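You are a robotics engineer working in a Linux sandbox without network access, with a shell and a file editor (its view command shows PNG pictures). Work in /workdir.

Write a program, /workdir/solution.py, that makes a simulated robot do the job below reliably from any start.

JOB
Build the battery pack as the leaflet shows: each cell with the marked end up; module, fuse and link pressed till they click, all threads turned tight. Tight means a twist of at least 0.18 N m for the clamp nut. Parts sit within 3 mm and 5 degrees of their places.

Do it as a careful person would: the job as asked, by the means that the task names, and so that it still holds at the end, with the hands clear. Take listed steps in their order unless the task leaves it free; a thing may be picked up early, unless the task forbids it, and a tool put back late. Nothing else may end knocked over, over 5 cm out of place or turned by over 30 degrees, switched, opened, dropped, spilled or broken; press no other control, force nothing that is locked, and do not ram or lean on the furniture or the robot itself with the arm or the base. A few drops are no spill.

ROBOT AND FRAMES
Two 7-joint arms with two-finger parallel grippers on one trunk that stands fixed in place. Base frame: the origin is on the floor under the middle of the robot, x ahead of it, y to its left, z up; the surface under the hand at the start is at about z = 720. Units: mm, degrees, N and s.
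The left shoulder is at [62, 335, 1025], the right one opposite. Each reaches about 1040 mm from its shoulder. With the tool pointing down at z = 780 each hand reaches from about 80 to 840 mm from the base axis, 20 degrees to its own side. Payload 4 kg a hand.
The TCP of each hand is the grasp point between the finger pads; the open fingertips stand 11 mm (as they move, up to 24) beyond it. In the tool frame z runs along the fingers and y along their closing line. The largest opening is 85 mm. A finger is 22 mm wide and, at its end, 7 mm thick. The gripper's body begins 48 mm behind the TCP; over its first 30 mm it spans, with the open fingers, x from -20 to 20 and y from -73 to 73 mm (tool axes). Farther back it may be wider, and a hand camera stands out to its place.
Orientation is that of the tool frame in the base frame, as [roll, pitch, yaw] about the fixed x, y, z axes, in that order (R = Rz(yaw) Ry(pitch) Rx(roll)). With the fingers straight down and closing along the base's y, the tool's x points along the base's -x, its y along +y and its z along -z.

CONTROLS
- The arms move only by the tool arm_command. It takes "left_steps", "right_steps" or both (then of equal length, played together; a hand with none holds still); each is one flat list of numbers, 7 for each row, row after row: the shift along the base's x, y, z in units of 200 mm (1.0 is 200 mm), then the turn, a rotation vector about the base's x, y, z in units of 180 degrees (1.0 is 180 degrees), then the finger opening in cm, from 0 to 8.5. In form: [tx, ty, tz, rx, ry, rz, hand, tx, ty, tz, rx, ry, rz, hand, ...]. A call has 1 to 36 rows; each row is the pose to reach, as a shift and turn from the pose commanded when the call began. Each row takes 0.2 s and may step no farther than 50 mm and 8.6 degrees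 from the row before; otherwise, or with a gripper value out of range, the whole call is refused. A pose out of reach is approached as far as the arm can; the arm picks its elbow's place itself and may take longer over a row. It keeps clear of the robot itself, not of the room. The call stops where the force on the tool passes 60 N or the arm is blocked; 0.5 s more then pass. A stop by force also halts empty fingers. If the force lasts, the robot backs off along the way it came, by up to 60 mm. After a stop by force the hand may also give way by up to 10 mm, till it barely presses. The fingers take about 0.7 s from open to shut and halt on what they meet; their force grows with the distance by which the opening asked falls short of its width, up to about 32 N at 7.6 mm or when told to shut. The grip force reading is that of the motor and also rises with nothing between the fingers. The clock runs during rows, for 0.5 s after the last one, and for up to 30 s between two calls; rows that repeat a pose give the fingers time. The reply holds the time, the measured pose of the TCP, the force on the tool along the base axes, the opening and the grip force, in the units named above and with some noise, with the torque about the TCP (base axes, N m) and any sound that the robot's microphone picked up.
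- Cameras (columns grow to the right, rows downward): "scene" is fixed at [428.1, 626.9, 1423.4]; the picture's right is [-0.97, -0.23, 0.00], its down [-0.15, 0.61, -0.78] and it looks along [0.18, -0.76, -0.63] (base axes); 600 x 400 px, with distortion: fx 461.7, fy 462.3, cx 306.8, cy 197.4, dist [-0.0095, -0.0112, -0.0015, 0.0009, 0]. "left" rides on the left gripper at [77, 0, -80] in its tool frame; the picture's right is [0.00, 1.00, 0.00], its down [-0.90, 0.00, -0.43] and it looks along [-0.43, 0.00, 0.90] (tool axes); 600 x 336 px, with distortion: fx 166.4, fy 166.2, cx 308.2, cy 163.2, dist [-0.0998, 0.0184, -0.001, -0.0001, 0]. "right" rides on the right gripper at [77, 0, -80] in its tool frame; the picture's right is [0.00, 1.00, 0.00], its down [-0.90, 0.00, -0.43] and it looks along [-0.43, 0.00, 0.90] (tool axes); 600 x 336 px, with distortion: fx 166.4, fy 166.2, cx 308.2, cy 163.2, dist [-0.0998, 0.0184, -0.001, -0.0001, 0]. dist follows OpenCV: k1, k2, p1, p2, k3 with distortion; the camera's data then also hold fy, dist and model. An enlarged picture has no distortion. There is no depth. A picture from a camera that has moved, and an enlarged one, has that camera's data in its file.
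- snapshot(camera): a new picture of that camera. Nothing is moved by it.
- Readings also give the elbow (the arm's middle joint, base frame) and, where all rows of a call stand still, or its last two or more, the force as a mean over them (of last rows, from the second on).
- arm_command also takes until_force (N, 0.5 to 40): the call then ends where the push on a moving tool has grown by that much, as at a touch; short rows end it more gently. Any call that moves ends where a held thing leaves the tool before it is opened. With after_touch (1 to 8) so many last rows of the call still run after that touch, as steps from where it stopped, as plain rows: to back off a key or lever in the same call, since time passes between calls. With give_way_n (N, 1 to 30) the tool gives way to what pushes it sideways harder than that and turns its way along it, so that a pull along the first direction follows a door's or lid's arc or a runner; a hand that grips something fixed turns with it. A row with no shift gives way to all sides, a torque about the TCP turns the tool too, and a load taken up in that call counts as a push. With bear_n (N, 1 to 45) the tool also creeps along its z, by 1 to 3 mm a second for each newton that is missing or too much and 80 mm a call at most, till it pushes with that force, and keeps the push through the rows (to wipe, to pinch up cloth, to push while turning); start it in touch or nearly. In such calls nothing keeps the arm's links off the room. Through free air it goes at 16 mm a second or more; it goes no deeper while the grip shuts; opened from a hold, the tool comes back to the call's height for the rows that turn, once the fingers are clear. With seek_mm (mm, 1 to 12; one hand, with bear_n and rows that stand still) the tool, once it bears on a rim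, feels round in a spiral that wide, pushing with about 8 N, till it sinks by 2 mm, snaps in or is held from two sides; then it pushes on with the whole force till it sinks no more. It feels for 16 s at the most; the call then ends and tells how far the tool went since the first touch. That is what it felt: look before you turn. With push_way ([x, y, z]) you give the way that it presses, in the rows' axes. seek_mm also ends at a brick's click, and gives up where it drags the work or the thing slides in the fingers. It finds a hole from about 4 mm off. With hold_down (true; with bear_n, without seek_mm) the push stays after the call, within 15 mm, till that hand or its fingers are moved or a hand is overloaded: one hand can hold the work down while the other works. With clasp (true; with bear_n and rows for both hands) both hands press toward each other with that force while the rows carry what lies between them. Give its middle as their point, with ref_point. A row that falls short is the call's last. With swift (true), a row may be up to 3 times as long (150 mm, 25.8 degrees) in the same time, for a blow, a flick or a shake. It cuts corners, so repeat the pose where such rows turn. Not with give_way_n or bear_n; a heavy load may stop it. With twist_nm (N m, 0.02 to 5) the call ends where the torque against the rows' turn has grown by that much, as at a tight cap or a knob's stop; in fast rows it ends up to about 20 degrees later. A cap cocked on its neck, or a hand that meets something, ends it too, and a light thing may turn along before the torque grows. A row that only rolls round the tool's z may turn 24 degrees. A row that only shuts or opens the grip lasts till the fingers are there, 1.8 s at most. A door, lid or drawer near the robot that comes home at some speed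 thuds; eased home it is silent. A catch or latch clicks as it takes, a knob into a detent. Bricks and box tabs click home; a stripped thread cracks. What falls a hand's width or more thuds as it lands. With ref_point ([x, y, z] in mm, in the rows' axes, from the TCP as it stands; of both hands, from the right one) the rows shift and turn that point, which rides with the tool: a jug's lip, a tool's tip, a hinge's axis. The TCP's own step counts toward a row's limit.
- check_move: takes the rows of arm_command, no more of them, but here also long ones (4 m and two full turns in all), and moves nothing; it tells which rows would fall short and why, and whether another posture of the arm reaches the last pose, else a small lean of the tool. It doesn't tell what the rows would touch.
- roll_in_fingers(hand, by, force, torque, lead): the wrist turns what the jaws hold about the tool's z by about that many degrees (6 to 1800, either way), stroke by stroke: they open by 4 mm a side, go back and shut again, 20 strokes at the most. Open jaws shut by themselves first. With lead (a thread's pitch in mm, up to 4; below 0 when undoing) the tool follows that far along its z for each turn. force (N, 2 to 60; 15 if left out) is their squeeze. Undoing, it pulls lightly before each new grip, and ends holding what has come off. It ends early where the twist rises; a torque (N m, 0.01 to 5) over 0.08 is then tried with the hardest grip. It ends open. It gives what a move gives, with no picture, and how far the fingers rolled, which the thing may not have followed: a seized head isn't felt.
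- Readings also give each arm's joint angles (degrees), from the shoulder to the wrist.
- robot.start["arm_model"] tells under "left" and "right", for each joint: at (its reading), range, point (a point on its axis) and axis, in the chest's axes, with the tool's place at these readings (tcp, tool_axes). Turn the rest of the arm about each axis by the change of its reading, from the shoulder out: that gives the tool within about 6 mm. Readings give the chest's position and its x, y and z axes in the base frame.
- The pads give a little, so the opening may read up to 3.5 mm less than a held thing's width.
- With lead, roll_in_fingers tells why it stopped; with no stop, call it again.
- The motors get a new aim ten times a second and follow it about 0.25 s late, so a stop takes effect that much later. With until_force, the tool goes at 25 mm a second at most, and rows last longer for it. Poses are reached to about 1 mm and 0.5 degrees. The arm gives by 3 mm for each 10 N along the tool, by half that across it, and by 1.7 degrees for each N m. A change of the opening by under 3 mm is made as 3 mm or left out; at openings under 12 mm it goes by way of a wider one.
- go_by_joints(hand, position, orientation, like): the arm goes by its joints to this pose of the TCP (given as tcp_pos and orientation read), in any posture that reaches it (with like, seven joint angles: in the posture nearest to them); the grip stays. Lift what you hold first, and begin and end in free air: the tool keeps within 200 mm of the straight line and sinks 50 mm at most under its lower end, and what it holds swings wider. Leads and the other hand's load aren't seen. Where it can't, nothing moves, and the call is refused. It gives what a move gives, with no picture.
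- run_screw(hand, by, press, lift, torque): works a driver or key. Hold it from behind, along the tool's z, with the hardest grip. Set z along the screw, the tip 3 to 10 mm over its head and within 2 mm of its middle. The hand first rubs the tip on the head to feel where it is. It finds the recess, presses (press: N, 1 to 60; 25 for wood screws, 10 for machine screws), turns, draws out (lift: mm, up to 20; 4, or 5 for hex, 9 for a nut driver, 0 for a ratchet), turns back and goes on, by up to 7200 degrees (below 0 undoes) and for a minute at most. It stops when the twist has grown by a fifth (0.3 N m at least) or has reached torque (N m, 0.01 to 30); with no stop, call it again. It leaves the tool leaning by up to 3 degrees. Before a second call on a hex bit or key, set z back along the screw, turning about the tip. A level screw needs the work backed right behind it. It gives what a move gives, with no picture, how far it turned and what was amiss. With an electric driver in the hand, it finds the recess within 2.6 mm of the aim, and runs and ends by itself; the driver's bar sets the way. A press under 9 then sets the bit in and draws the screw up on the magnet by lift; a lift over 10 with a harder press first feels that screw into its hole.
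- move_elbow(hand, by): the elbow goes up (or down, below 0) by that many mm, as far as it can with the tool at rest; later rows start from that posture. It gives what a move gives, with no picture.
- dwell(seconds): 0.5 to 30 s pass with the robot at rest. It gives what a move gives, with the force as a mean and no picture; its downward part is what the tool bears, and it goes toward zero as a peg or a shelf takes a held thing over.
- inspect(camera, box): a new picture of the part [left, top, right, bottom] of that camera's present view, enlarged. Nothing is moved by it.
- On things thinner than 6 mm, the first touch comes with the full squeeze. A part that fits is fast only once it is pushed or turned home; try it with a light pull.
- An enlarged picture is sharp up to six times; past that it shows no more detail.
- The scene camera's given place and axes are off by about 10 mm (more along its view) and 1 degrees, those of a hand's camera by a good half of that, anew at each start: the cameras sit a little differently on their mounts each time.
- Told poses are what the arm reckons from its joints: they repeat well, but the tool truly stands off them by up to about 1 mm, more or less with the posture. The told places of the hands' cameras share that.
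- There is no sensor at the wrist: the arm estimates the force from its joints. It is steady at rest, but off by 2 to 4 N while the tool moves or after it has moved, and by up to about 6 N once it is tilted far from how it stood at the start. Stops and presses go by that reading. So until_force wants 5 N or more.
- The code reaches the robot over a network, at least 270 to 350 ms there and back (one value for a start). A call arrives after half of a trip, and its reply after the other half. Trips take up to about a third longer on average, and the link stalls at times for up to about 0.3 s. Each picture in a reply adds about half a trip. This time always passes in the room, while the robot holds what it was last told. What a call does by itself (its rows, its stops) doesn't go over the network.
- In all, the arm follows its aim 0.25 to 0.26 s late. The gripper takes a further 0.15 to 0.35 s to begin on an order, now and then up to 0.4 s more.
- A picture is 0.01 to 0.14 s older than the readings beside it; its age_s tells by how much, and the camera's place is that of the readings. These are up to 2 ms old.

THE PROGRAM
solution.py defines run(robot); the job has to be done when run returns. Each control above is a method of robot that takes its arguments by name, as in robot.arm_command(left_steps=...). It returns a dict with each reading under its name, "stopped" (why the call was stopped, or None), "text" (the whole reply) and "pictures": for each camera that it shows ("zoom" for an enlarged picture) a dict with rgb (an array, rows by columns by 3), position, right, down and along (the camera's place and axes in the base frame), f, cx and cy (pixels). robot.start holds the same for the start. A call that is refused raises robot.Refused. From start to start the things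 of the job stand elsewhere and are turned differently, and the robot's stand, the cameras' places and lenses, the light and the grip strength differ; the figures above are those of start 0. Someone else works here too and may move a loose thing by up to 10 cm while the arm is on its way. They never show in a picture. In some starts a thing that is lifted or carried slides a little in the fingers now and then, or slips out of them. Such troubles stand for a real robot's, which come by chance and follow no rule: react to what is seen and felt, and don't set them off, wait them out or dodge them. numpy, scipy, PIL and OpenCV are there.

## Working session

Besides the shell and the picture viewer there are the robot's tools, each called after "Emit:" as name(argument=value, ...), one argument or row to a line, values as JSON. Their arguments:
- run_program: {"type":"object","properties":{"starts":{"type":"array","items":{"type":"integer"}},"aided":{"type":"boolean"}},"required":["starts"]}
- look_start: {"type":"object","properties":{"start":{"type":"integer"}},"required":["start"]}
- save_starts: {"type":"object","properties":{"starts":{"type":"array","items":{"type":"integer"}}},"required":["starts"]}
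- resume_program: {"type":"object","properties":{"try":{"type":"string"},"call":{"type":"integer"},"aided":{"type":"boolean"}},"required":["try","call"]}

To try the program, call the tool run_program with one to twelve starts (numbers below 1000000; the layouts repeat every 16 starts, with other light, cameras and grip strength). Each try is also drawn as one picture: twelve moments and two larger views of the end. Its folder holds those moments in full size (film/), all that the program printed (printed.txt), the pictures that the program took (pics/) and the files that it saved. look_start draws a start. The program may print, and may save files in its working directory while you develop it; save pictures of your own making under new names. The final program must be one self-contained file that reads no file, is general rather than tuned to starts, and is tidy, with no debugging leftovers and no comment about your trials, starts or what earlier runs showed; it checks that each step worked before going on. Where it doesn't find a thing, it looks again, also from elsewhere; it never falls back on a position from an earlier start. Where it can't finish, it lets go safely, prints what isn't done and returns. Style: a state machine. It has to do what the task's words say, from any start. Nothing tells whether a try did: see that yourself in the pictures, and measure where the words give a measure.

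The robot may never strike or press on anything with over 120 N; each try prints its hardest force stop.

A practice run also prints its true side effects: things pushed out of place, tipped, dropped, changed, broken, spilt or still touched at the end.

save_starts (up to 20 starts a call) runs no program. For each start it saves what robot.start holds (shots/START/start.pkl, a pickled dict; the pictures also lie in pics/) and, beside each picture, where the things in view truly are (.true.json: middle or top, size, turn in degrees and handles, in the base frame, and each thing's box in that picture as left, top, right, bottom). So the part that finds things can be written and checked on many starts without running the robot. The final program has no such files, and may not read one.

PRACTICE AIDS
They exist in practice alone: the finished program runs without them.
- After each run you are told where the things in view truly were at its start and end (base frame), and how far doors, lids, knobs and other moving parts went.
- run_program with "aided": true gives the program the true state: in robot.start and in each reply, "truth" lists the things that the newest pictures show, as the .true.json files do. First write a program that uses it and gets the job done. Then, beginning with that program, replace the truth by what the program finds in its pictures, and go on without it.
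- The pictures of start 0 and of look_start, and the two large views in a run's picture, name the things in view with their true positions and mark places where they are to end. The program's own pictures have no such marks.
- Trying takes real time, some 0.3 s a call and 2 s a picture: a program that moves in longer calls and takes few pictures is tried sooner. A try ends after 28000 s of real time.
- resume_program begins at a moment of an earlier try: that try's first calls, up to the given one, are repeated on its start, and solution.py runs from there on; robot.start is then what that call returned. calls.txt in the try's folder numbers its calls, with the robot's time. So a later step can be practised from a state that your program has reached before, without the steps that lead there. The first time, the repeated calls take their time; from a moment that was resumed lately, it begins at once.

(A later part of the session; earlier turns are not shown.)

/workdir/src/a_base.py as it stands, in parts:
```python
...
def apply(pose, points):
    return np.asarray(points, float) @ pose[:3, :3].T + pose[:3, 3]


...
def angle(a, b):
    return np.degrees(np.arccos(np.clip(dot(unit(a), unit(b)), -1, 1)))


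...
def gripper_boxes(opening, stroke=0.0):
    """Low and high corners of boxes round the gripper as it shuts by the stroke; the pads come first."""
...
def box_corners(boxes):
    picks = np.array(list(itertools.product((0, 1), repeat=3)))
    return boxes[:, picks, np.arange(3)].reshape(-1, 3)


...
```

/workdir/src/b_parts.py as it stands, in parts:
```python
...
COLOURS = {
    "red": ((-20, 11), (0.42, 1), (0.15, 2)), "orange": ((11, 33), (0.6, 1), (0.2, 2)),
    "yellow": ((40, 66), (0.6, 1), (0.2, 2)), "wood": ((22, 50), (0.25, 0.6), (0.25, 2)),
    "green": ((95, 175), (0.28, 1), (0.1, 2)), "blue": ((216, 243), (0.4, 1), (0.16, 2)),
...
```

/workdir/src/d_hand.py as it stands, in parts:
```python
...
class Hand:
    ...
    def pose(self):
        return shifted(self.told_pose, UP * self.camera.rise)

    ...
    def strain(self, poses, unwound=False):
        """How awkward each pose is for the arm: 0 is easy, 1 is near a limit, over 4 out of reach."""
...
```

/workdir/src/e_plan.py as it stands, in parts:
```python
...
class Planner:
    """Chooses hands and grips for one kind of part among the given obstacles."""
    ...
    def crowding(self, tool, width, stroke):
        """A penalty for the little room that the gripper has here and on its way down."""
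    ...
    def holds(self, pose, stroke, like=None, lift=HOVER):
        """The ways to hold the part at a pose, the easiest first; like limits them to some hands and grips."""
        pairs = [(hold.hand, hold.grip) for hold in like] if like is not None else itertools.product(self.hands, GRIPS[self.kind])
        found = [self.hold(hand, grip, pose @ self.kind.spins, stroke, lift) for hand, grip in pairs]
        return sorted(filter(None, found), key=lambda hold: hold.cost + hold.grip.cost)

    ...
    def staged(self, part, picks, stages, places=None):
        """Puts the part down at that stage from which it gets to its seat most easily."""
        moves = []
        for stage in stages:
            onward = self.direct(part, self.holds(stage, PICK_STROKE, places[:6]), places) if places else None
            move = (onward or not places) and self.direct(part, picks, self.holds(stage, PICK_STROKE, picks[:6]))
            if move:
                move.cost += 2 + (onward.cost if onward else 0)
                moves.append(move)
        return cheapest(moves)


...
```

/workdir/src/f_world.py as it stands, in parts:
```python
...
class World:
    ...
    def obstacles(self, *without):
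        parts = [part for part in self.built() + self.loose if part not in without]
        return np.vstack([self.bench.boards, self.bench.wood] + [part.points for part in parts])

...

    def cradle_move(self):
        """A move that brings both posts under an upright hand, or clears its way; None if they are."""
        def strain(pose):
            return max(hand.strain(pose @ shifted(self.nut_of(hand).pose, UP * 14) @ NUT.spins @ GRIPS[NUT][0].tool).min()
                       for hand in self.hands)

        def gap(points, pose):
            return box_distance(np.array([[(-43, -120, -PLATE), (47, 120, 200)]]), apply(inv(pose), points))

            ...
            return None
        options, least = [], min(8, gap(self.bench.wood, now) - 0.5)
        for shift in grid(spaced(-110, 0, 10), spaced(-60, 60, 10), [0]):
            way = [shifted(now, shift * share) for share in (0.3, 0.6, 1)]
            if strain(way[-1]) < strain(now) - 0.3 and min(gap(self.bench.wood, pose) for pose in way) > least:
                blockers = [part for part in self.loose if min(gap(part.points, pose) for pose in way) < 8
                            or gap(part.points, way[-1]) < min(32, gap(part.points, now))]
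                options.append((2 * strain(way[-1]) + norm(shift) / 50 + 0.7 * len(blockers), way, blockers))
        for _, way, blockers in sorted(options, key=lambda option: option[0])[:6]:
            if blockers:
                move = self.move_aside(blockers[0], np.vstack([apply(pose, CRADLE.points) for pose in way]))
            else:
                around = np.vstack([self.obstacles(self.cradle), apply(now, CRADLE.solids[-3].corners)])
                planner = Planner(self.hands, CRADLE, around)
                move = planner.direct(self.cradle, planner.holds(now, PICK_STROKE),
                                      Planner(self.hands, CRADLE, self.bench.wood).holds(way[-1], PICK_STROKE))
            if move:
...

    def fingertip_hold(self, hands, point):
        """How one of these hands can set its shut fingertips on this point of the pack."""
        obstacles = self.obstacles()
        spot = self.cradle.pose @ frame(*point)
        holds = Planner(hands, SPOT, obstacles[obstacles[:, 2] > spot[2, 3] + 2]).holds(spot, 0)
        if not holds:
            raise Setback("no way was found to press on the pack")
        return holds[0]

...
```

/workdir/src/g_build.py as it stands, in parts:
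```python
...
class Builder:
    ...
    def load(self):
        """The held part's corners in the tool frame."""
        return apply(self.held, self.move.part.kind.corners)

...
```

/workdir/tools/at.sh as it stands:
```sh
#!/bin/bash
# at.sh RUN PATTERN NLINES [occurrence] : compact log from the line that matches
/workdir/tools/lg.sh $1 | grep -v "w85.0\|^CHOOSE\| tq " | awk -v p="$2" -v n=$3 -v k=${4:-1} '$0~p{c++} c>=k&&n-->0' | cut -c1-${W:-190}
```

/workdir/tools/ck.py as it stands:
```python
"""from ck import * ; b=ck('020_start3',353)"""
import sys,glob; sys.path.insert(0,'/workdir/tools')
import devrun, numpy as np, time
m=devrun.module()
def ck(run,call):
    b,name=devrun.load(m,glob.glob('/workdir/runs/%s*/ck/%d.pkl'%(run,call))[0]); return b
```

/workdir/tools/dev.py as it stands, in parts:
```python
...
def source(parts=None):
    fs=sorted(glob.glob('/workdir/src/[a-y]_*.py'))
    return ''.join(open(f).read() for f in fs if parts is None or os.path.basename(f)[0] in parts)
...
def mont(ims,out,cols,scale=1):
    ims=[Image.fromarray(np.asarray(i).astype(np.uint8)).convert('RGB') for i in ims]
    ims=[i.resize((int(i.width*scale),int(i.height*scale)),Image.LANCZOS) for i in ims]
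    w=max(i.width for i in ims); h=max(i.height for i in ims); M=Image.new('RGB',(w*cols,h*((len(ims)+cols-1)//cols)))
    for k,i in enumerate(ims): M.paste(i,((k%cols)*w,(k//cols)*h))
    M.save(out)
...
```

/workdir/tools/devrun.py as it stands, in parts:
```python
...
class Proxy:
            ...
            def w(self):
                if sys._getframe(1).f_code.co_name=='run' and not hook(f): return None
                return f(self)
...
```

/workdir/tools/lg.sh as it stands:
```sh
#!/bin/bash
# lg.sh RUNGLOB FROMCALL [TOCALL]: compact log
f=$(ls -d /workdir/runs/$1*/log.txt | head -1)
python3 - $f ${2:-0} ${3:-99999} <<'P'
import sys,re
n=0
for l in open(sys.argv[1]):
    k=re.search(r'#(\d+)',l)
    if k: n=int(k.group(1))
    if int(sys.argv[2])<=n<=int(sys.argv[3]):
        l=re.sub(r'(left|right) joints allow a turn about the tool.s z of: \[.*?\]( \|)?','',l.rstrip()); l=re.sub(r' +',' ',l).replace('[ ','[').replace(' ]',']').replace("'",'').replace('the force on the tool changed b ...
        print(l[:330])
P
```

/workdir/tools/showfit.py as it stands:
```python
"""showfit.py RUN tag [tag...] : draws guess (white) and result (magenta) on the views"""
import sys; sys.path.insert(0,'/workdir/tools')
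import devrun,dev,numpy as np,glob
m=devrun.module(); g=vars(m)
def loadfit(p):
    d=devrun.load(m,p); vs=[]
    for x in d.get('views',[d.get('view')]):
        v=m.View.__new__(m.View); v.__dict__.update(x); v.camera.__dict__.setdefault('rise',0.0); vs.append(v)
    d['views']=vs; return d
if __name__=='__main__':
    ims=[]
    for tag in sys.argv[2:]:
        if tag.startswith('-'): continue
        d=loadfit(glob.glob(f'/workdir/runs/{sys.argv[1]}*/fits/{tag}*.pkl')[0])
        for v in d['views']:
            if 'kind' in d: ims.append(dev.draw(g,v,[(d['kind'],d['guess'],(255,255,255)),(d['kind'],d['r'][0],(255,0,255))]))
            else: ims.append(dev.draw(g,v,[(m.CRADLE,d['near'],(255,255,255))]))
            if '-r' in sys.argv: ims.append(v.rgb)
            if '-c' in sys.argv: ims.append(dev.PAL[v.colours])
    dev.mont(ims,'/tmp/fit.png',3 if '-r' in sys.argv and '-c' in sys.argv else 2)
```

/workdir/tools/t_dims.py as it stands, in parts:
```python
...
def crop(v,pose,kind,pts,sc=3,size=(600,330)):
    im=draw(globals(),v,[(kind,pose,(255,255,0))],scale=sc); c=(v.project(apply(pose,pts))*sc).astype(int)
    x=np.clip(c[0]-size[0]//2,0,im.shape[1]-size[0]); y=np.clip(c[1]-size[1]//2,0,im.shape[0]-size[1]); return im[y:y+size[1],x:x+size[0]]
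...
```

View /tmp/fit.png

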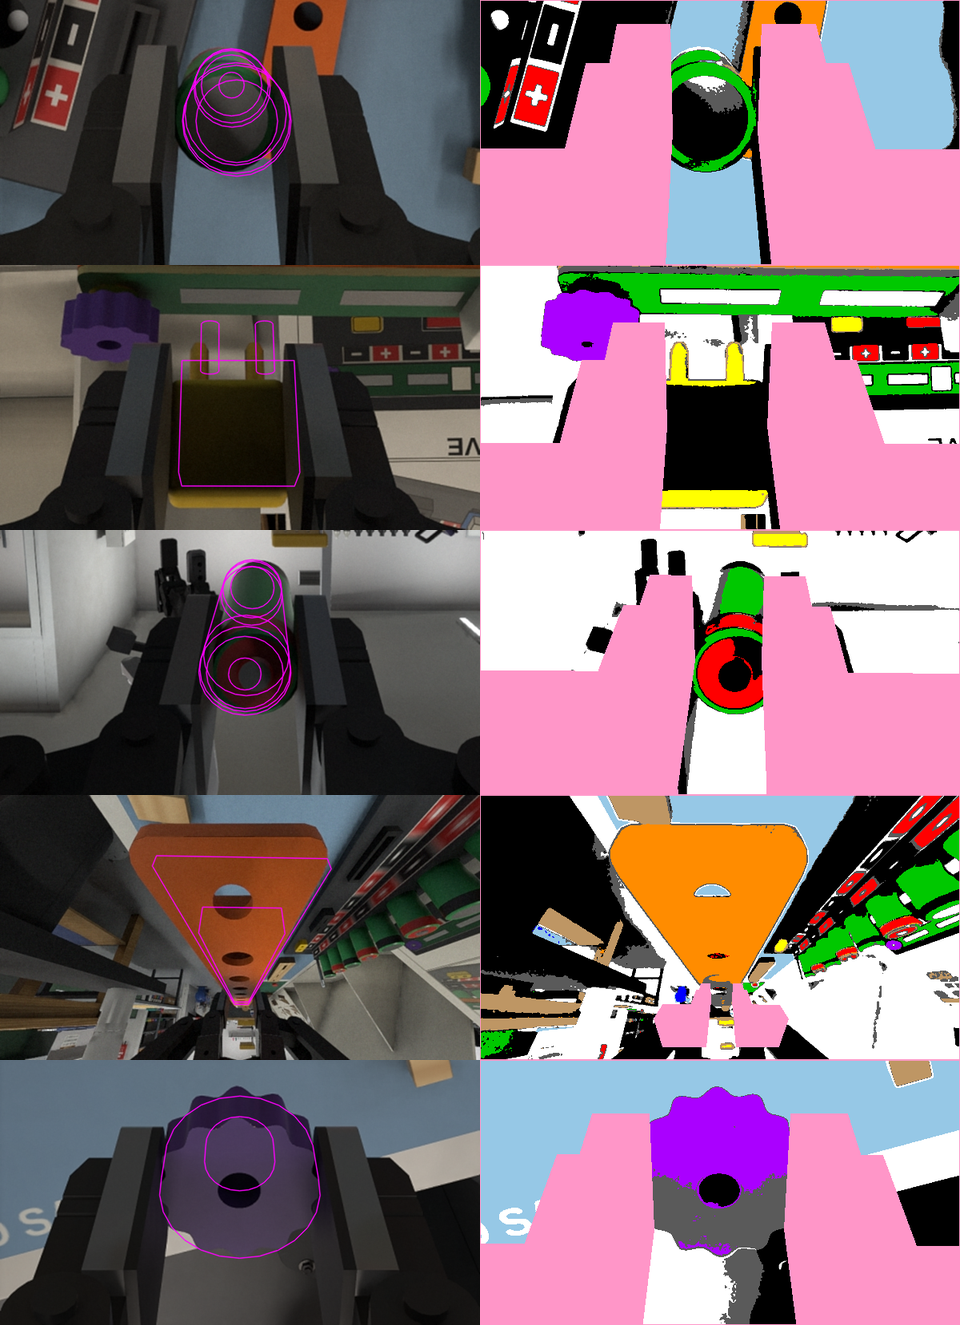

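```bash
cd /workdir; sed -i 's/"red": ((-20, 11), (0.42, 1), (0.15, 2))/"red": ((-20, 11), (0.42, 1), (0.1, 2))/; s/"yellow": ((40, 66), (0.6, 1), (0.2, 2))/"yellow": ((40, 66), (0.6, 1), (0.07, 2))/' src/b_parts.py; grep -n "left the tool\|heard: th" runs/027*/log.txt | cut -c1-330; tools/lg.sh 027_start325 | grep -B4 -A3 "left the tool" | cut -c1-700
```

```text
runs/027_start325/log.txt:88:  #126 t217 r  p[773.5  36.7 830.4] w0.0 F[ 0 -1  1] j[-12 -11  48  47] stopped in row 5 (right hand): the held thing left the tool; the commanded pose is now the measured one
runs/027_start325/log.txt:90:PRINT Setback in fetch: the right arm was held up: stopped in row 5 (right hand): the held thing left the tool; the commanded pose is now the measured one
runs/027_start325/log.txt:221:  #293 t525 l  p[562.8 155.5 895.8] w0.0 F[-4 -1  0] j[ -6 -42  57 -47] heard: thud | stopped in row 16 (left hand): the held thing left the tool; the commanded pose is now the measured one
runs/027_start325/log.txt:223:PRINT Setback in hand_over: the left arm was held up: stopped in row 16 (left hand): the held thing left the tool; the commanded pose is now the measured one
 fit 122_p3 confirm cell step [1.13 -1.96 -0. -0. 0. -0.] [0.38 0.76] err [0.74 0.1 0.11] tilt 0.0/0
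 #123 t211 r p[774.2 36.1 831.9] w27.9 F[0 0 1] j[-12 -11 48 47]
 #124 t214 r {uf8} p[774.1 36.1 785.5] w27.9 F[0 -1 2] j[-12 -11 43 48]
 #125 t216 r p[774.3 36. 785.9] w17.9 F[1 -2 2] j[-12 -11 44 49]
 #126 t217 r p[773.5 36.7 830.4] w0.0 F[0 -1 1] j[-12 -11 48 47] STOP5: the held thing left the tool
 tq [0.31, 0.28, 0.25] [(cradle, [731, -119, 765], -92.0)]
PRINT Setback in fetch: the right arm was held up: STOP5: the held thing left the tool
 truth [(cradle, [731, -119, 765], 0), (cell, [610, 246, 752], 0), (cell, [772, 192, 752], 0), (cell, [542, 169, 752], 0), (cell, [715, 173, 758], 180), (cell, [752, -83, 764], 0), (cell, [715, 127, 758], 180), (cell, [753, -35, 764], 0), (cell, [775, 39, 753], 0), (clamp, [635, -100, 726], 0), (strip, [594, -105, 738], 1), (nut
RECOVER #127 t217
 #128 t220 r p[773. 36.6 877.6] w0.0 F[0 1 0] j[-12 -11 53 45]
--
 #289 t517 l {uf8} p[609. 247.1 786.5] w27.9 F[-3 0 -1] j[-6 6 50 2]
 #290 t519 l p[609. 247. 786.9] w18.5 F[-3 0 -1] j[-6 6 50 2]
 #291 t521 l p[608.6 247.2 847.3] w18.5 F[-2 0 -1] j[-7 6 58 3]
HAND_OVER #291 t521
 #293 t525 l p[562.8 155.5 895.8] w0.0 F[-4 -1 0] j[-6 -42 57 -47] heard: thud | STOP16: the held thing left the tool
 tq [0.19, -0.3, 0.27] [(cradle, [730, -118, 765], -92.0), (cell, [565, 201, 729], 90)]
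PRINT Setback in hand_over: the left arm was held up: STOP16: the held thing left the tool
 truth [(cradle, [730, -118, 765], 0), (cell, [569, 204, 732], 85), (cell, [772, 192, 752], 0), (cell, [748, -179, 764], 0), (cell, [751, -107, 764], 180), (cell, [751, -83, 764], 0), (cell, [752, -59, 764], 180), (cell, [753, -35, 764], 0), (cell, [750, -131, 764], 0), (clamp, [635, -100, 726], 0), (strip, [594, -105, 738], 1),
RECOVER #294 t525
 #295 t526 l p[562.6 155.6 901.3] w0.0 F[-3 -1 0] j[-6 -42 57 -48]
```

```bash
cd /workdir; W=250 tools/at.sh 027_start330 "FETCH.*strip" 32; grep "^  truth" runs/027_start330/log.txt | head -1 | sed 's/.*180), (.clamp/clamp/' | cut -c1-900
```

```text
FETCH #285 t538 contact strip>[543. 280.78] [618.71 -7.22 734.22] l+15/-10:0.2 l+15/-180:0.0
 #287 t545 r p[400.2 -519.1 1018.5] w84.6 F[1 -1 -1] j[-15 4 71 175]
 #289 t550 l p[617.5 -6.8 823.7] w23.8 F[1 1 0] j[-49 54 63 126]
 fit 290_p11 confirm contact strip step [-0.69 0.62 0.01 -0. -0. 0.69] [0.86 0.68] err [-0.7 0.35 -0.03] tilt 4.3/2
 #291 t552 l p[616.6 -6.1 808.2] w23.8 F[1 1 0] j[-48 55 61 125]
 #292 t555 l {uf8} p[616.3 -5.8 763.1] w23.8 F[1 0 1] j[-47 58 57 121]
 #293 t556 l p[616.3 -5.7 763.8] w16.0 F[1 1 2] j[-47 58 57 122]
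 #294 t558 l p[616.6 -6.5 823.4] w16.0 F[1 1 -1] j[-49 55 63 125]
SET_DOWN #294 t558
 #296 t566 l p[547.3 280.9 865.1] w16.0 F[1 1 0] j[-14 8 76 -11]
 fit 297_o21 check_hold contact strip step [0.42 -0. 0.05 0.01 -0.03 -0.01] [0.35] err [-0.98 1.88 -0.06] tilt 0.2/7
 #298 t568 l p[547. 280.9 792.5] w16.0 F[0 0 0] j[-12 8 67 -11]
 #299 t571 l {uf6} p[546.9 280.9 763.2] w16.0 F[0 1 0] j[-13 10 63 -12] STOP10: TOUCH
PRINT Setback in set_down: the contact strip came down on something
 truth [(cradle, [731, 42, 765], 0), (cell, [753, 77, 764], 0), (cell, [749, 4, 764], 180), (cell, [747, -20, 764], 0), (cell, [752, 52, 764], 180), (cell, [750, 29, 764], 0), (cell, [755, 100, 764], 180), (cell, [757, 124, 764], 0), (cell, [745, -43
RECOVER #299 t571
 #300 t575 l p[546.9 280.6 879.4] w16.0 F[1 1 0] j[-14 8 78 -11]
SET_DOWN #300 t575
 #302 t577 l p[604.9 281. 865.6] w16.0 F[0 1 1] j[-13 8 84 -10]
 fit 303_o22 check_hold contact strip step [-0.02 -0. -0.2 0. -0.03 -0.01] [0.31] err [-0.28 2.05 0.58] tilt 0.1/7
 #304 t579 l p[604.2 280.2 793.2] w16.0 F[0 0 0] j[-12 8 75 -10]
 #305 t582 l {uf6} p[604.7 280.6 763.3] w16.0 F[0 0 1] j[-12 9 72 -10] STOP10: TOUCH
PRINT Setback in set_down: the contact strip came down on something
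 truth [(cradle, [731, 42, 765], 0), (cell, [753, 77, 764], 0), (cell, [749, 4, 764], 180), (cell, [747, -20, 764], 0), (cell, [752, 52, 764], 180), (cell, [750, 29, 764], 0), (cell, [755, 100, 764], 180), (cell, [757, 124, 764], 0), (cell, [745, -43
RECOVER #305 t582
 #306 t586 l p[604.2 280.6 879.2] w16.0 F[0 0 -2] j[-12 7 86 -10]
SET_DOWN #306 t586
 #308 t593 l p[596.5 281.2 865.2] w16.0 F[0 -1 0] j[-51 54 47 131]
 fit 309_o23 check_hold contact strip step [0.21 0.01 -0.06 -0. -0.04 -0.] [0.56] err [-0.88 0.02 0.53] tilt 0.1/6
 #310 t595 l p[597.6 280.3 793.1] w16.0 F[0 1 1] j[-44 63 39 122]
 #311 t598 l {uf6} p[598.1 279.9 763.5] w16.0 F[-1 0 0] j[-41 67 35 118] STOP10: TOUCH
PRINT Setback in set_down: the contact strip came down on something
clamp', [530, 272, 728], 6), ('strip', [542, 281, 738], 7), ('nut', [671, -200, 727], 0), ('nut', [776, -230, 727], 0), ('module', [527, -162, 729], 0), ('fuse', [620, -161, 724], 90), ('link', [631, -304, 726], 90)]
```

```bash
cd /workdir; python3 tools/showfit.py 027_start330 290_p11 297_o21 309_o23 -r; grep -n "strip" runs/027_start330/log.txt | grep fit | head -3 | cut -c1-200; python3 - <<'E'
import json
for t in json.load(open('/workdir/shots/10/pics/000_scene.true.json')) if False else []: pass
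E
ls shots/10 shots/10/pics
```

```text
244:  fit 285_p10 confirm contact strip step [-0.12  0.02  0.38  1.1   7.02 -0.55] [0.7  0.58] err [-0.01 -0.27 -0.04] tilt 4.3/2
249:  fit 290_p11 confirm contact strip step [-0.69  0.62  0.01 -0.   -0.    0.69] [0.86 0.68] err [-0.7   0.35 -0.03] tilt 4.3/2
256:  fit 297_o21 check_hold contact strip step [ 0.42 -0.    0.05  0.01 -0.03 -0.01] [0.35] err [-0.98  1.88 -0.06] tilt 0.2/7
shots/10:
pics
start.pkl

shots/10/pics:
000_left.json
000_left.png
000_left.true.json
000_right.json
000_right.png
000_right.true.json
000_scene.json
000_scene.png
000_scene.true.json
```

View /tmp/fit.png

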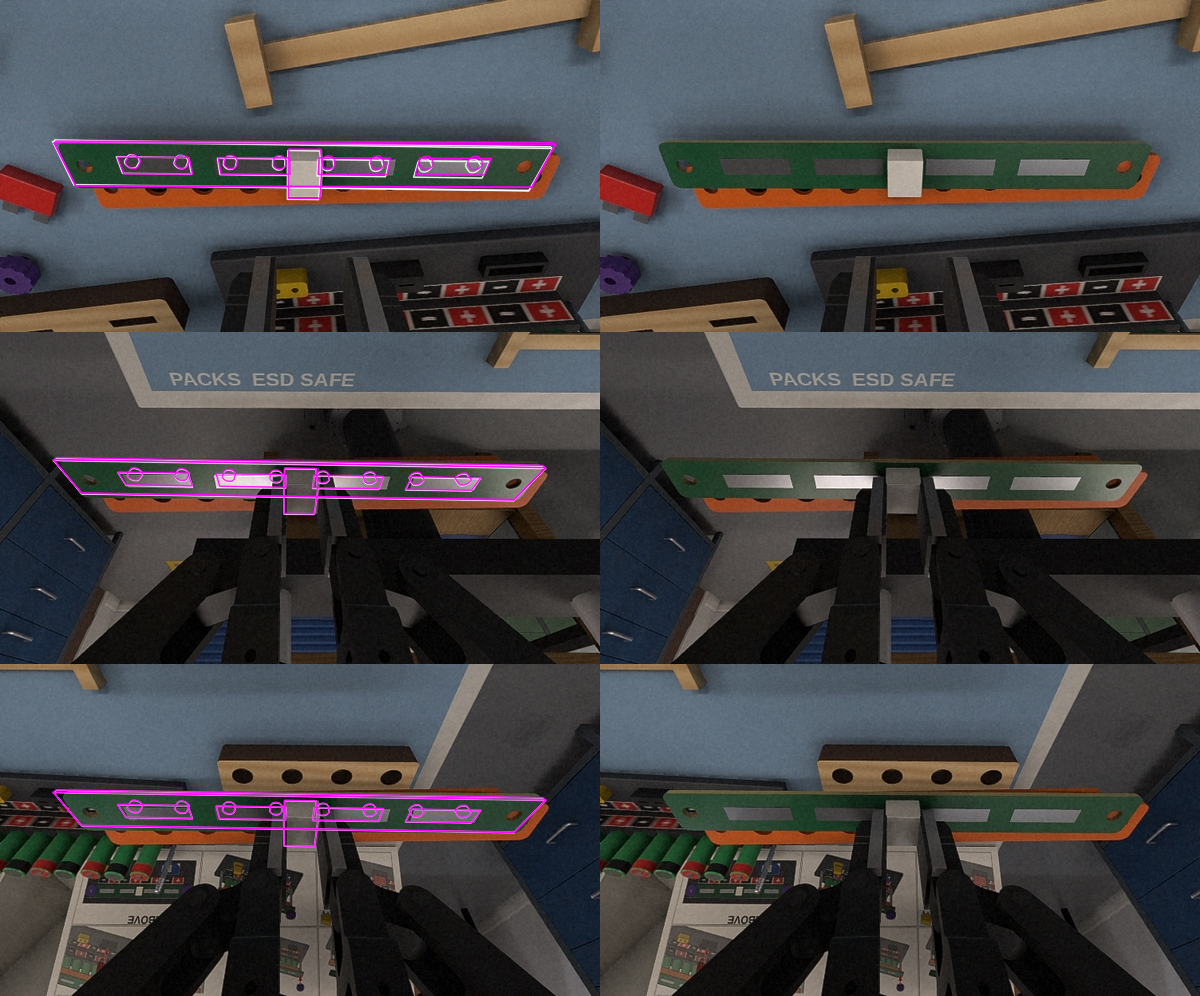

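```bash
cd /workdir/tools; python3 - <<'E'
import pickle,numpy as np
for s in range(16):
    d=pickle.load(open(f'/workdir/shots/{s}/start.pkl','rb'))
    import json,glob
    T={}
    for f in glob.glob(f'/workdir/shots/{s}/pics/*.true.json'):
        j=json.load(open(f)); j=j if isinstance(j,list) else j.get('things',j)
        for t in j: T[t['name']]=t
    c,st=T['cell clamp'],T['contact strip']
    print(s,{k:c[k] for k in c if k not in('box','name','size','handles')},{k:st[k] for k in st if k not in('box','name','size','handles')})
E
python3 showfit.py 027_start330 285_p10 -r
```

```text
0 {'centre': [635.0, -100.0, 726.0], 'yaw': -90.0, 'tilt': 0, 'foot_top_z': [720.0, 733.0]} {'centre': [593.0, -80.0, 733.0], 'yaw': 90.0, 'tilt': 42, 'foot_top_z': [718.0, 748.0]}
1 {'centre': [585.0, -50.0, 726.0], 'yaw': -90.0, 'tilt': 0, 'foot_top_z': [720.0, 733.0]} {'centre': [542.0, 14.0, 738.0], 'yaw': 105.0, 'tilt': 1, 'foot_top_z': [728.0, 748.0]}
2 {'centre': [650.0, -5.0, 726.0], 'yaw': -95.0, 'tilt': 0, 'foot_top_z': [720.0, 733.0]} {'centre': [547.0, 7.0, 738.0], 'yaw': -86.0, 'tilt': 0, 'foot_top_z': [729.0, 746.0]}
3 {'centre': [585.0, -100.0, 726.0], 'yaw': -90.0, 'tilt': 0, 'foot_top_z': [720.0, 733.0]} {'centre': [514.0, -54.0, 738.0], 'yaw': 77.0, 'tilt': 0, 'foot_top_z': [729.0, 746.0]}
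4 {'centre': [638.0, -4.0, 726.0], 'yaw': -89.0, 'tilt': 0, 'foot_top_z': [720.0, 733.0]} {'centre': [579.0, -6.0, 738.0], 'yaw': -111.0, 'tilt': 1, 'foot_top_z': [729.0, 747.0]}
5 {'centre': [635.0, -100.0, 726.0], 'yaw': -90.0, 'tilt': 0, 'foot_top_z': [720.0, 733.0]} {'centre': [594.0, -105.0, 738.0], 'yaw': 79.0, 'tilt': 1, 'foot_top_z': [729.0, 747.0]}
6 {'centre': [635.0, 100.0, 726.0], 'yaw': -90.0, 'tilt': 0, 'foot_top_z': [720.0, 733.0]} {'centre': [569.0, 113.0, 734.0], 'yaw': -116.0, 'tilt': 5, 'foot_top_z': [717.0, 750.0]}
7 {'centre': [659.0, -32.0, 726.0], 'yaw': -90.0, 'tilt': 0, 'foot_top_z': [720.0, 733.0]} {'centre': [570.0, 32.0, 739.0], 'yaw': -73.0, 'tilt': 14, 'foot_top_z': [723.0, 755.0]}
8 {'centre': [635.0, -50.0, 726.0], 'yaw': -90.0, 'tilt': 0, 'foot_top_z': [720.0, 733.0]} {'centre': [544.0, -245.0, 728.0], 'yaw': -81.0, 'tilt': 0, 'foot_top_z': [720.0, 737.0]}
9 {'centre': [597.0, 15.0, 726.0], 'yaw': -92.0, 'tilt': 0, 'foot_top_z': [720.0, 733.0]} {'centre': [501.0, -39.0, 737.0], 'yaw': -82.0, 'tilt': 6, 'foot_top_z': [717.0, 757.0]}
10 {'centre': [631.0, -1.0, 726.0], 'yaw': 82.0, 'tilt': 0, 'foot_top_z': [720.0, 733.0]} {'centre': [619.0, -7.0, 738.0], 'yaw': -100.0, 'tilt': 2, 'foot_top_z': [729.0, 747.0]}
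11 {'centre': [593.0, -156.0, 726.0], 'yaw': -82.0, 'tilt': 0, 'foot_top_z': [720.0, 733.0]} {'centre': [544.0, -134.0, 734.0], 'yaw': -86.0, 'tilt': 24, 'foot_top_z': [717.0, 751.0]}
12 {'centre': [642.0, -78.0, 726.0], 'yaw': -92.0, 'tilt': 0, 'foot_top_z': [720.0, 733.0]} {'centre': [574.0, -57.0, 738.0], 'yaw': -100.0, 'tilt': 0, 'foot_top_z': [729.0, 746.0]}
13 {'centre': [612.0, 101.0, 726.0], 'yaw': -95.0, 'tilt': 0, 'foot_top_z': [720.0, 733.0]} {'centre': [573.0, 352.0, 728.0], 'yaw': 72.0, 'tilt': 0, 'foot_top_z': [720.0, 737.0]}
14 {'centre': [597.0, 19.0, 726.0], 'yaw': -94.0, 'tilt': 0, 'foot_top_z': [720.0, 733.0]} {'centre': [504.0, -16.0, 738.0], 'yaw': -89.0, 'tilt': 0, 'foot_top_z': [729.0, 746.0]}
15 {'centre': [635.0, 0.0, 726.0], 'yaw': -90.0, 'tilt': 0, 'foot_top_z': [720.0, 733.0]} {'centre': [603.0, -76.0, 736.0], 'yaw': 112.0, 'tilt': 15, 'foot_top_z': [720.0, 753.0]}
```

View /tmp/fit.png

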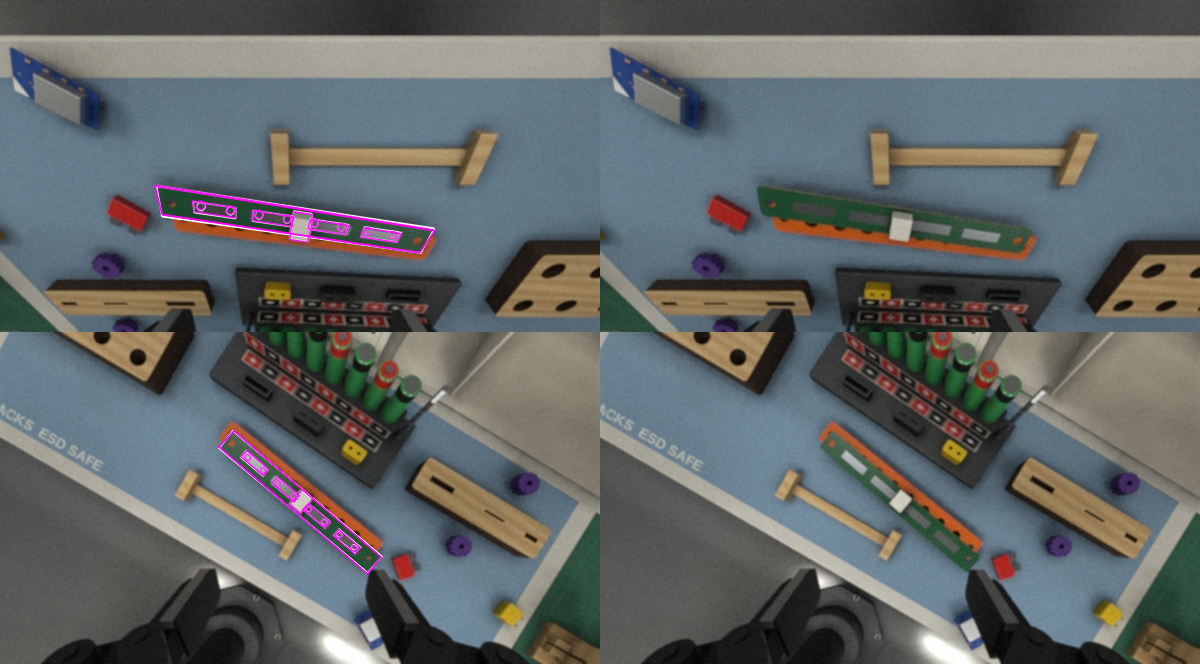

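```bash
cd /workdir; grep "^[A-Z]" runs/027_start333/log.txt | grep -v "^CHOOSE\|^UNFOLD\|^SURVEY\|^RECOVER\|^INSERT\|^RELEASE" | tail -24 | cut -c1-170; ls runs/027_start333/ck | sort -n | tr '\n' ' '; cat tools/plotw.py
```

```text
PRINT Setback in choose: no way was found to hold the nut
EXAMINE #425 t793
EXAMINE #431 t811
PRINT Setback in choose: no way was found to hold the nut
EXAMINE #510 t934
EXAMINE #516 t953
PRINT Setback in choose: no way was found to hold the nut
EXAMINE #595 t1078
EXAMINE #601 t1096
PRINT Setback in choose: no way was found to hold the nut
EXAMINE #680 t1221
EXAMINE #686 t1240
PRINT Setback in choose: no way was found to hold the nut
EXAMINE #765 t1362
EXAMINE #771 t1382
PRINT Setback in choose: no way was found to hold the nut
EXAMINE #850 t1505
EXAMINE #856 t1524
FETCH #862 t1538 nut>[ 561.23 -117.89] [ 624.63 -108.19  729.7 ] r+0/-165:0.0 r+0/90:0.0
SET_DOWN #869 t1553
DRAW_CRADLE #876 t1567 cradle>[674.25  44.61] [744.25  44.61 732.05] l+15/0:0.2 l+15/0:0.0
PRINT Setback in draw_cradle: the fingers shut to 0 mm, not to 36 mm
PRINT Not done: right nut, left nut, guard module, fuse, link
END t1596 ['right nut', 'left nut', 'guard module', 'fuse', 'link']
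79.pkl 88.pkl 101.pkl 108.pkl 122.pkl 129.pkl 143.pkl 150.pkl 164.pkl 171.pkl 185.pkl 192.pkl 206.pkl 213.pkl 227.pkl 240.pkl 251.pkl 266.pkl 279.pkl 288.pkl 295.pkl 309.pkl 316.pkl 323.pkl 337.pkl 345.pkl 351.pkl 425.pkl 431.pkl 437.pkl 510.pkl 516.pkl 522.pkl 595.pkl 601.pkl 607.pkl 680.pkl 686.pkl 692.pkl 765.pkl 771.pkl 777.pkl 850.pkl 856.pkl 862.pkl 876.pkl 888.pkl from ck import *
import cv2
def plot(w,path='/tmp/w.png',extra=None):
    s=1.1; img=np.full((int(520*s),int(1150*s),3),255,np.uint8)
    def px(p): return np.c_[(480-p[:,1])*s,(900-p[:,0])*s].astype(int)
    def dots(p,c):
        for u,v in px(p): cv2.circle(img,(int(u),int(v)),1,c,-1)
    dots(w.bench.mat,(250,225,200)); dots(w.bench.boards[w.bench.boards[:,2]<725],(0,0,0))
    wd=w.bench.wood
    for z in np.unique(wd[:,2]): dots(wd[wd[:,2]==z],(0,int(max(0,200-2.5*(z-720))),200))
    dots(w.cradle.points[w.cradle.points[:,2]<734],(90,90,90))
    for p in w.loose: dots(p.points,{'cell':(0,160,0),'clamp':(0,120,255),'contact strip':(0,90,0),'nut':(160,0,120),'guard module':(200,0,0),'fuse':(0,0,255),'link':(0,220,220)}[p.kind.name])
    if extra is not None: dots(extra,(255,0,255))
    if path: cv2.imwrite(path,img)
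    return img
if __name__=='__main__':
    a=sys.argv[1:]; cv2.imwrite('/tmp/w.png',np.vstack([plot(ck(r,int(c)).world,None) for r,c in zip(a[::2],a[1::2])]))
```

```bash
cd /workdir/tools; python3 plotw.py 027_start333 345 027_start333 876; ./lg.sh 027_start333 876 890 | cut -c1-200
```

```text
 #876 t1567 r p[561.4 -118.3 806.2] w34.0 F[1 1 -2] j[26 -24 53 -94]
CHOOSE #876 t1567
DRAW_CRADLE #876 t1567 cradle>[674.25 44.61] [744.25 44.61 732.05] l+15/0:0.2 l+15/0:0.0
 #878 t1577 r p[399.9 -520.8 1020.2] w34.0 F[0 -1 0] j[-18 5 71 175]
 #879 t1578 r p[399.9 -520.7 1020.1] w34.0 F[0 -1 0] j[-18 5 71 175]
 #881 t1584 l p[716. 32.6 888.7] w45.2 F[-1 0 0] j[-36 42 68 134]
 label (12, array([-0.02, -0.47, -0.15, 0.03]))
 #884 t1587 l p[715.2 32.2 848.6] w45.2 F[-1 0 1] j[-35 43 64 132]
 #885 t1589 l p[715.8 32.1 803.7] w45.2 F[-1 0 1] j[-34 44 59 130]
 #886 t1592 l {uf8} p[716. 29.7 764.9] w45.9 F[-1 -1 9] j[-32 46 54 129]
 #887 t1594 l p[717.5 32.8 767.9] w0.0 F[-3 1 12] j[-32 46 55 128]
 #888 t1596 l p[717.5 32.8 767.4] w44.9 F[0 1 0] j[-32 46 55 129]
PRINT Setback in draw_cradle: the fingers shut to 0 mm, not to 36 mm
 truth [(cradle, [746, 97, 765], 0), (cell, [766, 133, 764], 0), (cell, [766, 13, 764], 180), (cell, [766, 181, 764], 0), (cell, [766, 157, 764], 180), (cell, [766, 85, 764], 0), (cell, [766, 109, 764
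RECOVER #888 t1596
PRINT Not done: right nut, left nut, guard module, fuse, link
END t1596 [right nut, left nut, guard module, fuse, link]
```

View /tmp/w.png

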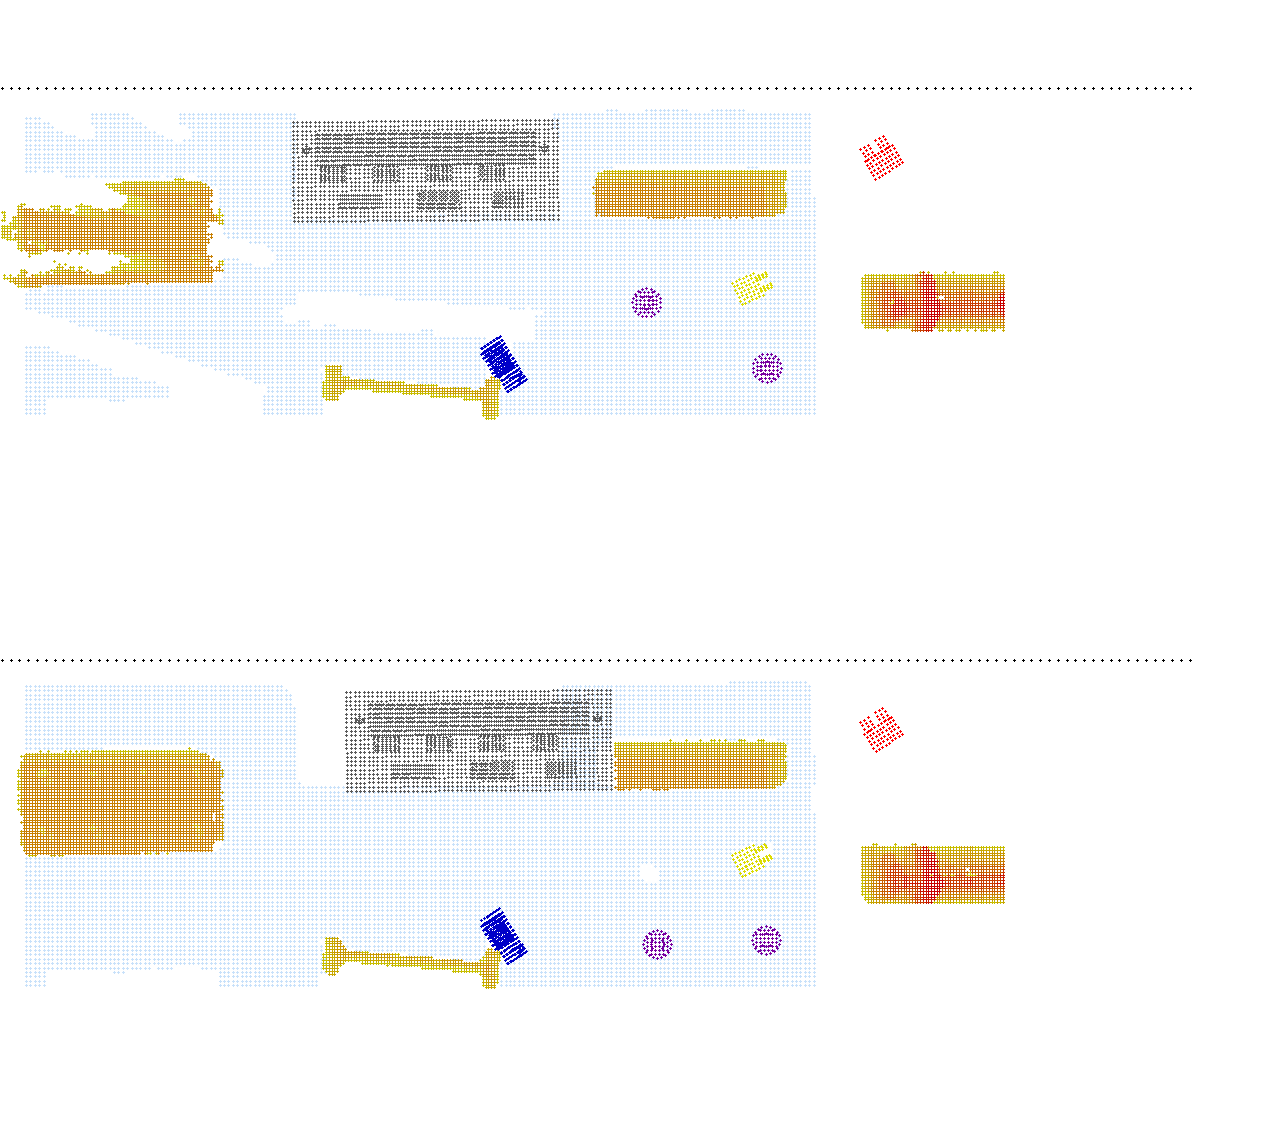

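View /workdir/runs/027_start333/film.png

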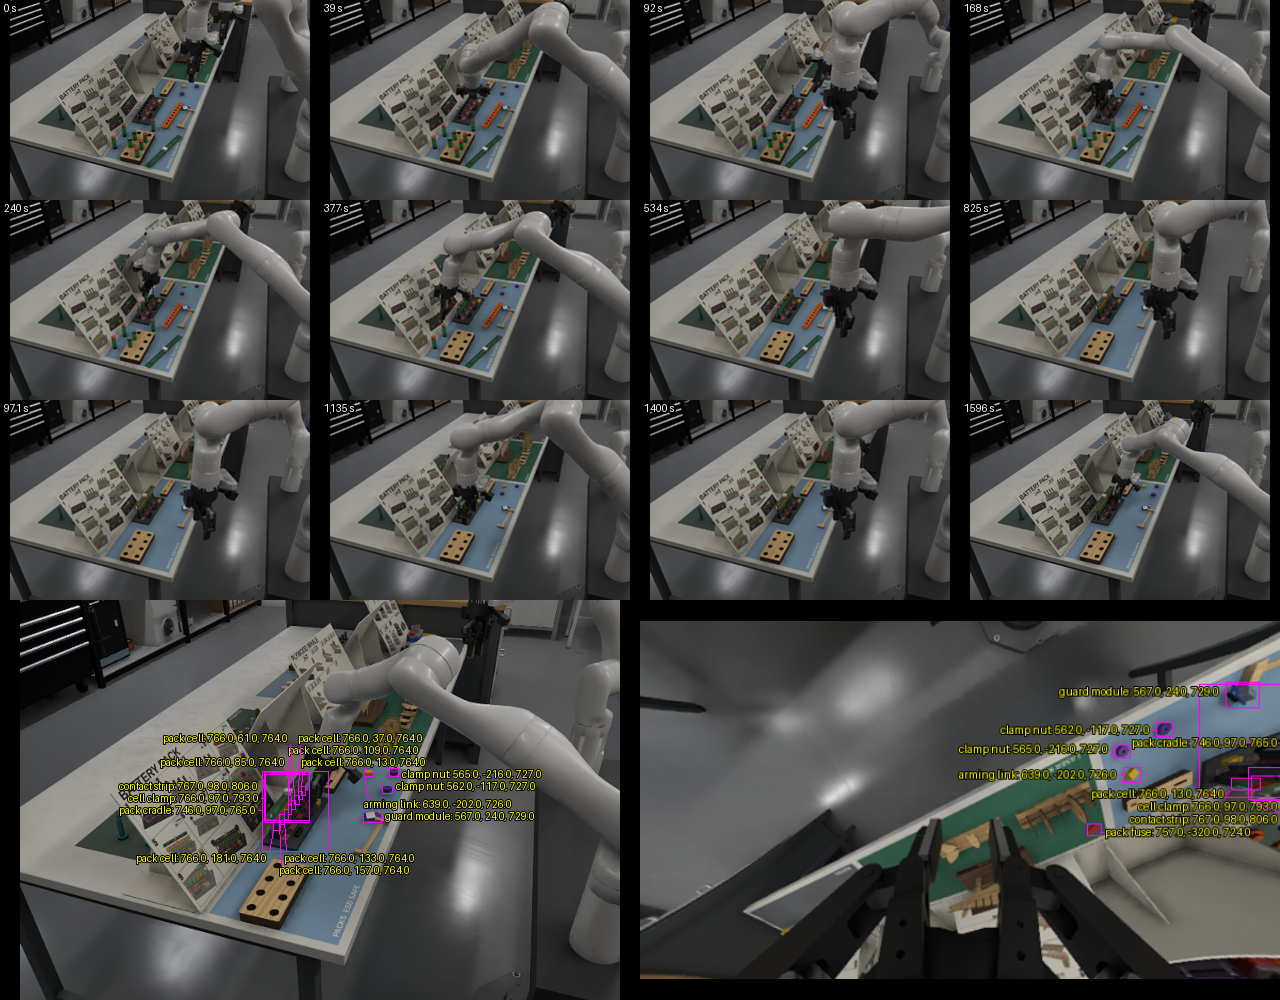

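```bash
cd /workdir/tools; cat > /tmp/r.py <<'E'
from ck import *
b=ck('027_start333',345); w=b.world
src=devrun.source(); import textwrap
a=src.index('    def cradle_move'); e=src.index('    def fingertip_hold')
t=textwrap.dedent(src[a:e]).replace("        if move:\n","        print(round(_,2),(way[-1]-now)[:2,3],strain(way[-1]),[p.kind.name for p in blockers],bool(move))\n        if move:\n").replace("    for _, way, blockers","    print(len(options),strain(now),least)\n    for _, way, blockers")
exec(t,vars(m)); print(m.cradle_move(w))
now=w.cradle.pose
around=np.vstack([w.obstacles(w.cradle),m.apply(now,m.CRADLE.solids[-3].corners)])
P=m.Planner(w.hands,m.CRADLE,around)
for h in w.hands:
  for g in m.GRIPS[m.CRADLE]: print(h.name,g.lean,h.strain([now@g.tool]),P.crowding(now@g.tool,g.width,9))
for p in w.loose: print(p.kind.name,p.pose[:3,3],len(m.Planner(w.hands,p.kind,w.obstacles(p)).holds(p.pose,9)))
E
./py /tmp/r.py
```

```text
90 442.26773552353916 8
3.21 [-90. -20.] 0.3339049879608585 ['guard module'] False
3.26 [-100.  -20.] 0.2584151840292364 ['guard module'] False
3.27 [-100.  -10.] 0.27926770599835166 ['guard module'] False
3.27 [-100.  -30.] 0.24119261729405367 ['guard module'] False
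3.37 [-100.    0.] 0.33688412801978407 ['guard module'] False
3.37 [-90. -10.] 0.43157866405436124 ['guard module'] False
None
left 0 [0.97] 0.0
left 15 [0.09] 0.0
left 30 [0.14] 0.0
left 45 [0.94] 0.0
right 0 [353.56] 0.0
right 15 [0.69] 0.0
right 30 [0.13] 0.0
right 45 [0.14] 0.0
nut [ 624.61 -108.01  729.7 ] 14
nut [ 565.34 -217.46  729.77] 13
guard module [568.71  22.33 728.76] 0
fuse [ 752.56 -323.58  724.96] 4
link [ 637.11 -200.05  726.16] 25
```

```bash
cd /workdir/tools; cat > /tmp/r.py <<'E'
from ck import *
b=ck('027_start333',345); w=b.world
p=[p for p in w.loose if p.kind is m.MODULE][0]
print(p.pose, m.angle(p.pose[:3,2],m.UP)); print(p in b.examined)
for name,obs in (('all',w.obstacles(p)),('no wood',w.bench.boards)):
  P=m.Planner(w.hands,m.MODULE,obs); print(name)
  for g in m.GRIPS[m.MODULE]:
    t=p.pose@g.tool; c=m.apply(t,m.box_corners(m.gripper_boxes(g.width+9,9)))
    if g.lean in(0,30,-30) and g.cost<.6: print(g.width,g.lean,'tilt %.0f'%m.angle(t[:3,2],-m.UP),'clos %.2f'%t[2,1],'low %.1f'%c[:,2].min(),P.crowding(t,g.width,9),[h.strain([t]).round(1) for h in w.hands])
E
./py /tmp/r.py; ls ../runs/027_start333/pics | head -150 | tr '\n' ' ' | sed 's/[0-9]*_zoom.json//g' | cut -c1-800; grep "module" ../runs/027_start333/log.txt | grep fit | head -3
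```

```text
[[ -0.43  -0.85  -0.28 568.71]
 [  0.67  -0.52   0.54  22.33]
 [ -0.61   0.05   0.79 728.76]
 [  0.     0.     0.     1.  ]] 37.482754440010964
False
all
24 0 tilt 37 clos 0.05 low 722.7 inf [array([1.7]), array([0.2])]
24 -30 tilt 67 clos 0.05 low 727.9 inf [array([2.3]), array([36.1])]
24 30 tilt 8 clos 0.05 low 728.1 inf [array([0.]), array([0.1])]
24 0 tilt 37 clos -0.05 low 722.7 inf [array([1.7]), array([0.2])]
24 -30 tilt 8 clos -0.05 low 728.1 inf [array([0.]), array([0.1])]
24 30 tilt 67 clos -0.05 low 688.8 inf [array([1.5]), array([36.1])]
17 0 tilt 37 clos 0.61 low 717.5 inf [array([1.7]), array([0.2])]
17 -30 tilt 45 clos 0.61 low 718.2 inf [array([2.9]), array([0.])]
17 30 tilt 48 clos 0.61 low 717.9 inf [array([0.]), array([1296.1])]
17 0 tilt 37 clos -0.61 low 717.5 inf [array([1.7]), array([0.3])]
17 -30 tilt 48 clos -0.61 low 717.9 inf [array([0.6]), array([1298.])]
17 30 tilt 45 clos -0.61 low 718.2 inf [array([2.3]), array([0.])]
no wood
24 0 tilt 37 clos 0.05 low 722.7 0.0 [array([1.7]), array([0.2])]
24 -30 tilt 67 clos 0.05 low 727.9 0.0 [array([2.3]), array([36.1])]
24 30 tilt 8 clos 0.05 low 728.1 0.0 [array([0.]), array([0.1])]
24 0 tilt 37 clos -0.05 low 722.7 0.0 [array([1.7]), array([0.2])]
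24 -30 tilt 8 clos -0.05 low 728.1 0.0 [array([0.]), array([0.1])]
24 30 tilt 67 clos -0.05 low 688.8 inf [array([1.5]), array([36.1])]
17 0 tilt 37 clos 0.61 low 717.5 inf [array([1.7]), array([0.2])]
17 -30 tilt 45 clos 0.61 low 718.2 inf [array([2.9]), array([0.])]
17 30 tilt 48 clos 0.61 low 717.9 inf [array([0.]), array([1296.1])]
17 0 tilt 37 clos -0.61 low 717.5 inf [array([1.7]), array([0.3])]
17 -30 tilt 48 clos -0.61 low 717.9 inf [array([0.6]), array([1298.])]
17 30 tilt 45 clos -0.61 low 718.2 inf [array([2.3]), array([0.])]
000_left.json 000_left.png 000_right.json 000_right.png 000_scene.json 000_scene.png  009_zoom.png  012_zoom.png  016_zoom.png  019_zoom.png  023_zoom.png  024_zoom.png  027_zoom.png  028_zoom.png  032_zoom.png  033_zoom.png  037_zoom.png  038_zoom.png  041_zoom.png  043_zoom.png  047_zoom.png  050_zoom.png  056_zoom.png  060_zoom.png  063_zoom.png  067_zoom.png  068_zoom.png  071_zoom.png  073_zoom.png  076_zoom.png  077_zoom.png  081_zoom.png  082_zoom.png  086_zoom.png  087_zoom.png  091_zoom.png  094_zoom.png  101_zoom.png  109_zoom.png  110_zoom.png  121_zoom.png  125_zoom.png  133_zoom.png  134_zoom.png  145_zoom.png  149_zoom.png  157_zoom.png  158_zoom.png  169_zoom.png  173_zoom.png  180_zoom.png  181_zoom.png  193_zoom.png  196_zoom.png  204_zoom.png  205_zoom.png  216_zoom.png  
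```

```bash
cd /workdir/tools; cat > near.py <<'E'
"""near.py RUN x y z halfsize [n] : crops of the run's zoom pictures that show this point best -> /tmp/fit.png"""
import sys,glob,json,numpy as np,dev
from PIL import Image
run=glob.glob('/workdir/runs/%s*'%sys.argv[1])[0]; p=np.array(sys.argv[2:5],float); h=float(sys.argv[5]); out=[]
lo,hi=(int(sys.argv[7]),int(sys.argv[8])) if len(sys.argv)>8 else (0,99999)
for f in sorted(glob.glob(run+'/pics/*_zoom.json')):
    j=json.load(open(f)); j=j.get('camera',j); n=int(f.split('/')[-1].split('_')[0])
    d=p-j['position']; z=d@j['along']
    if z<20 or not lo<=n<=hi: continue
    u,v=j['cx']+j['f']*(d@j['right'])/z,j['cy']+j['f']*(d@j['down'])/z; r=h*j['f']/z
    if r*.6<u<600-r*.6 and r*.6<v<332-r*.6: out.append((-r,f,u,v,n))
out=sorted(out)[:int(sys.argv[6]) if len(sys.argv)>6 else 8]; print([o[-1] for o in out])
dev.mont([np.array(Image.open(f[:-4]+'png').crop([int(x) for x in(u+r,v+r,u-r,v-r)]).resize((300,300),Image.LANCZOS)) for r,f,u,v,n in out],'/tmp/fit.png',4)
E
./py near.py 027_start333 566 22 728 50 8
```

```text
[158, 181, 204, 325, 713, 350, 678, 450]
```

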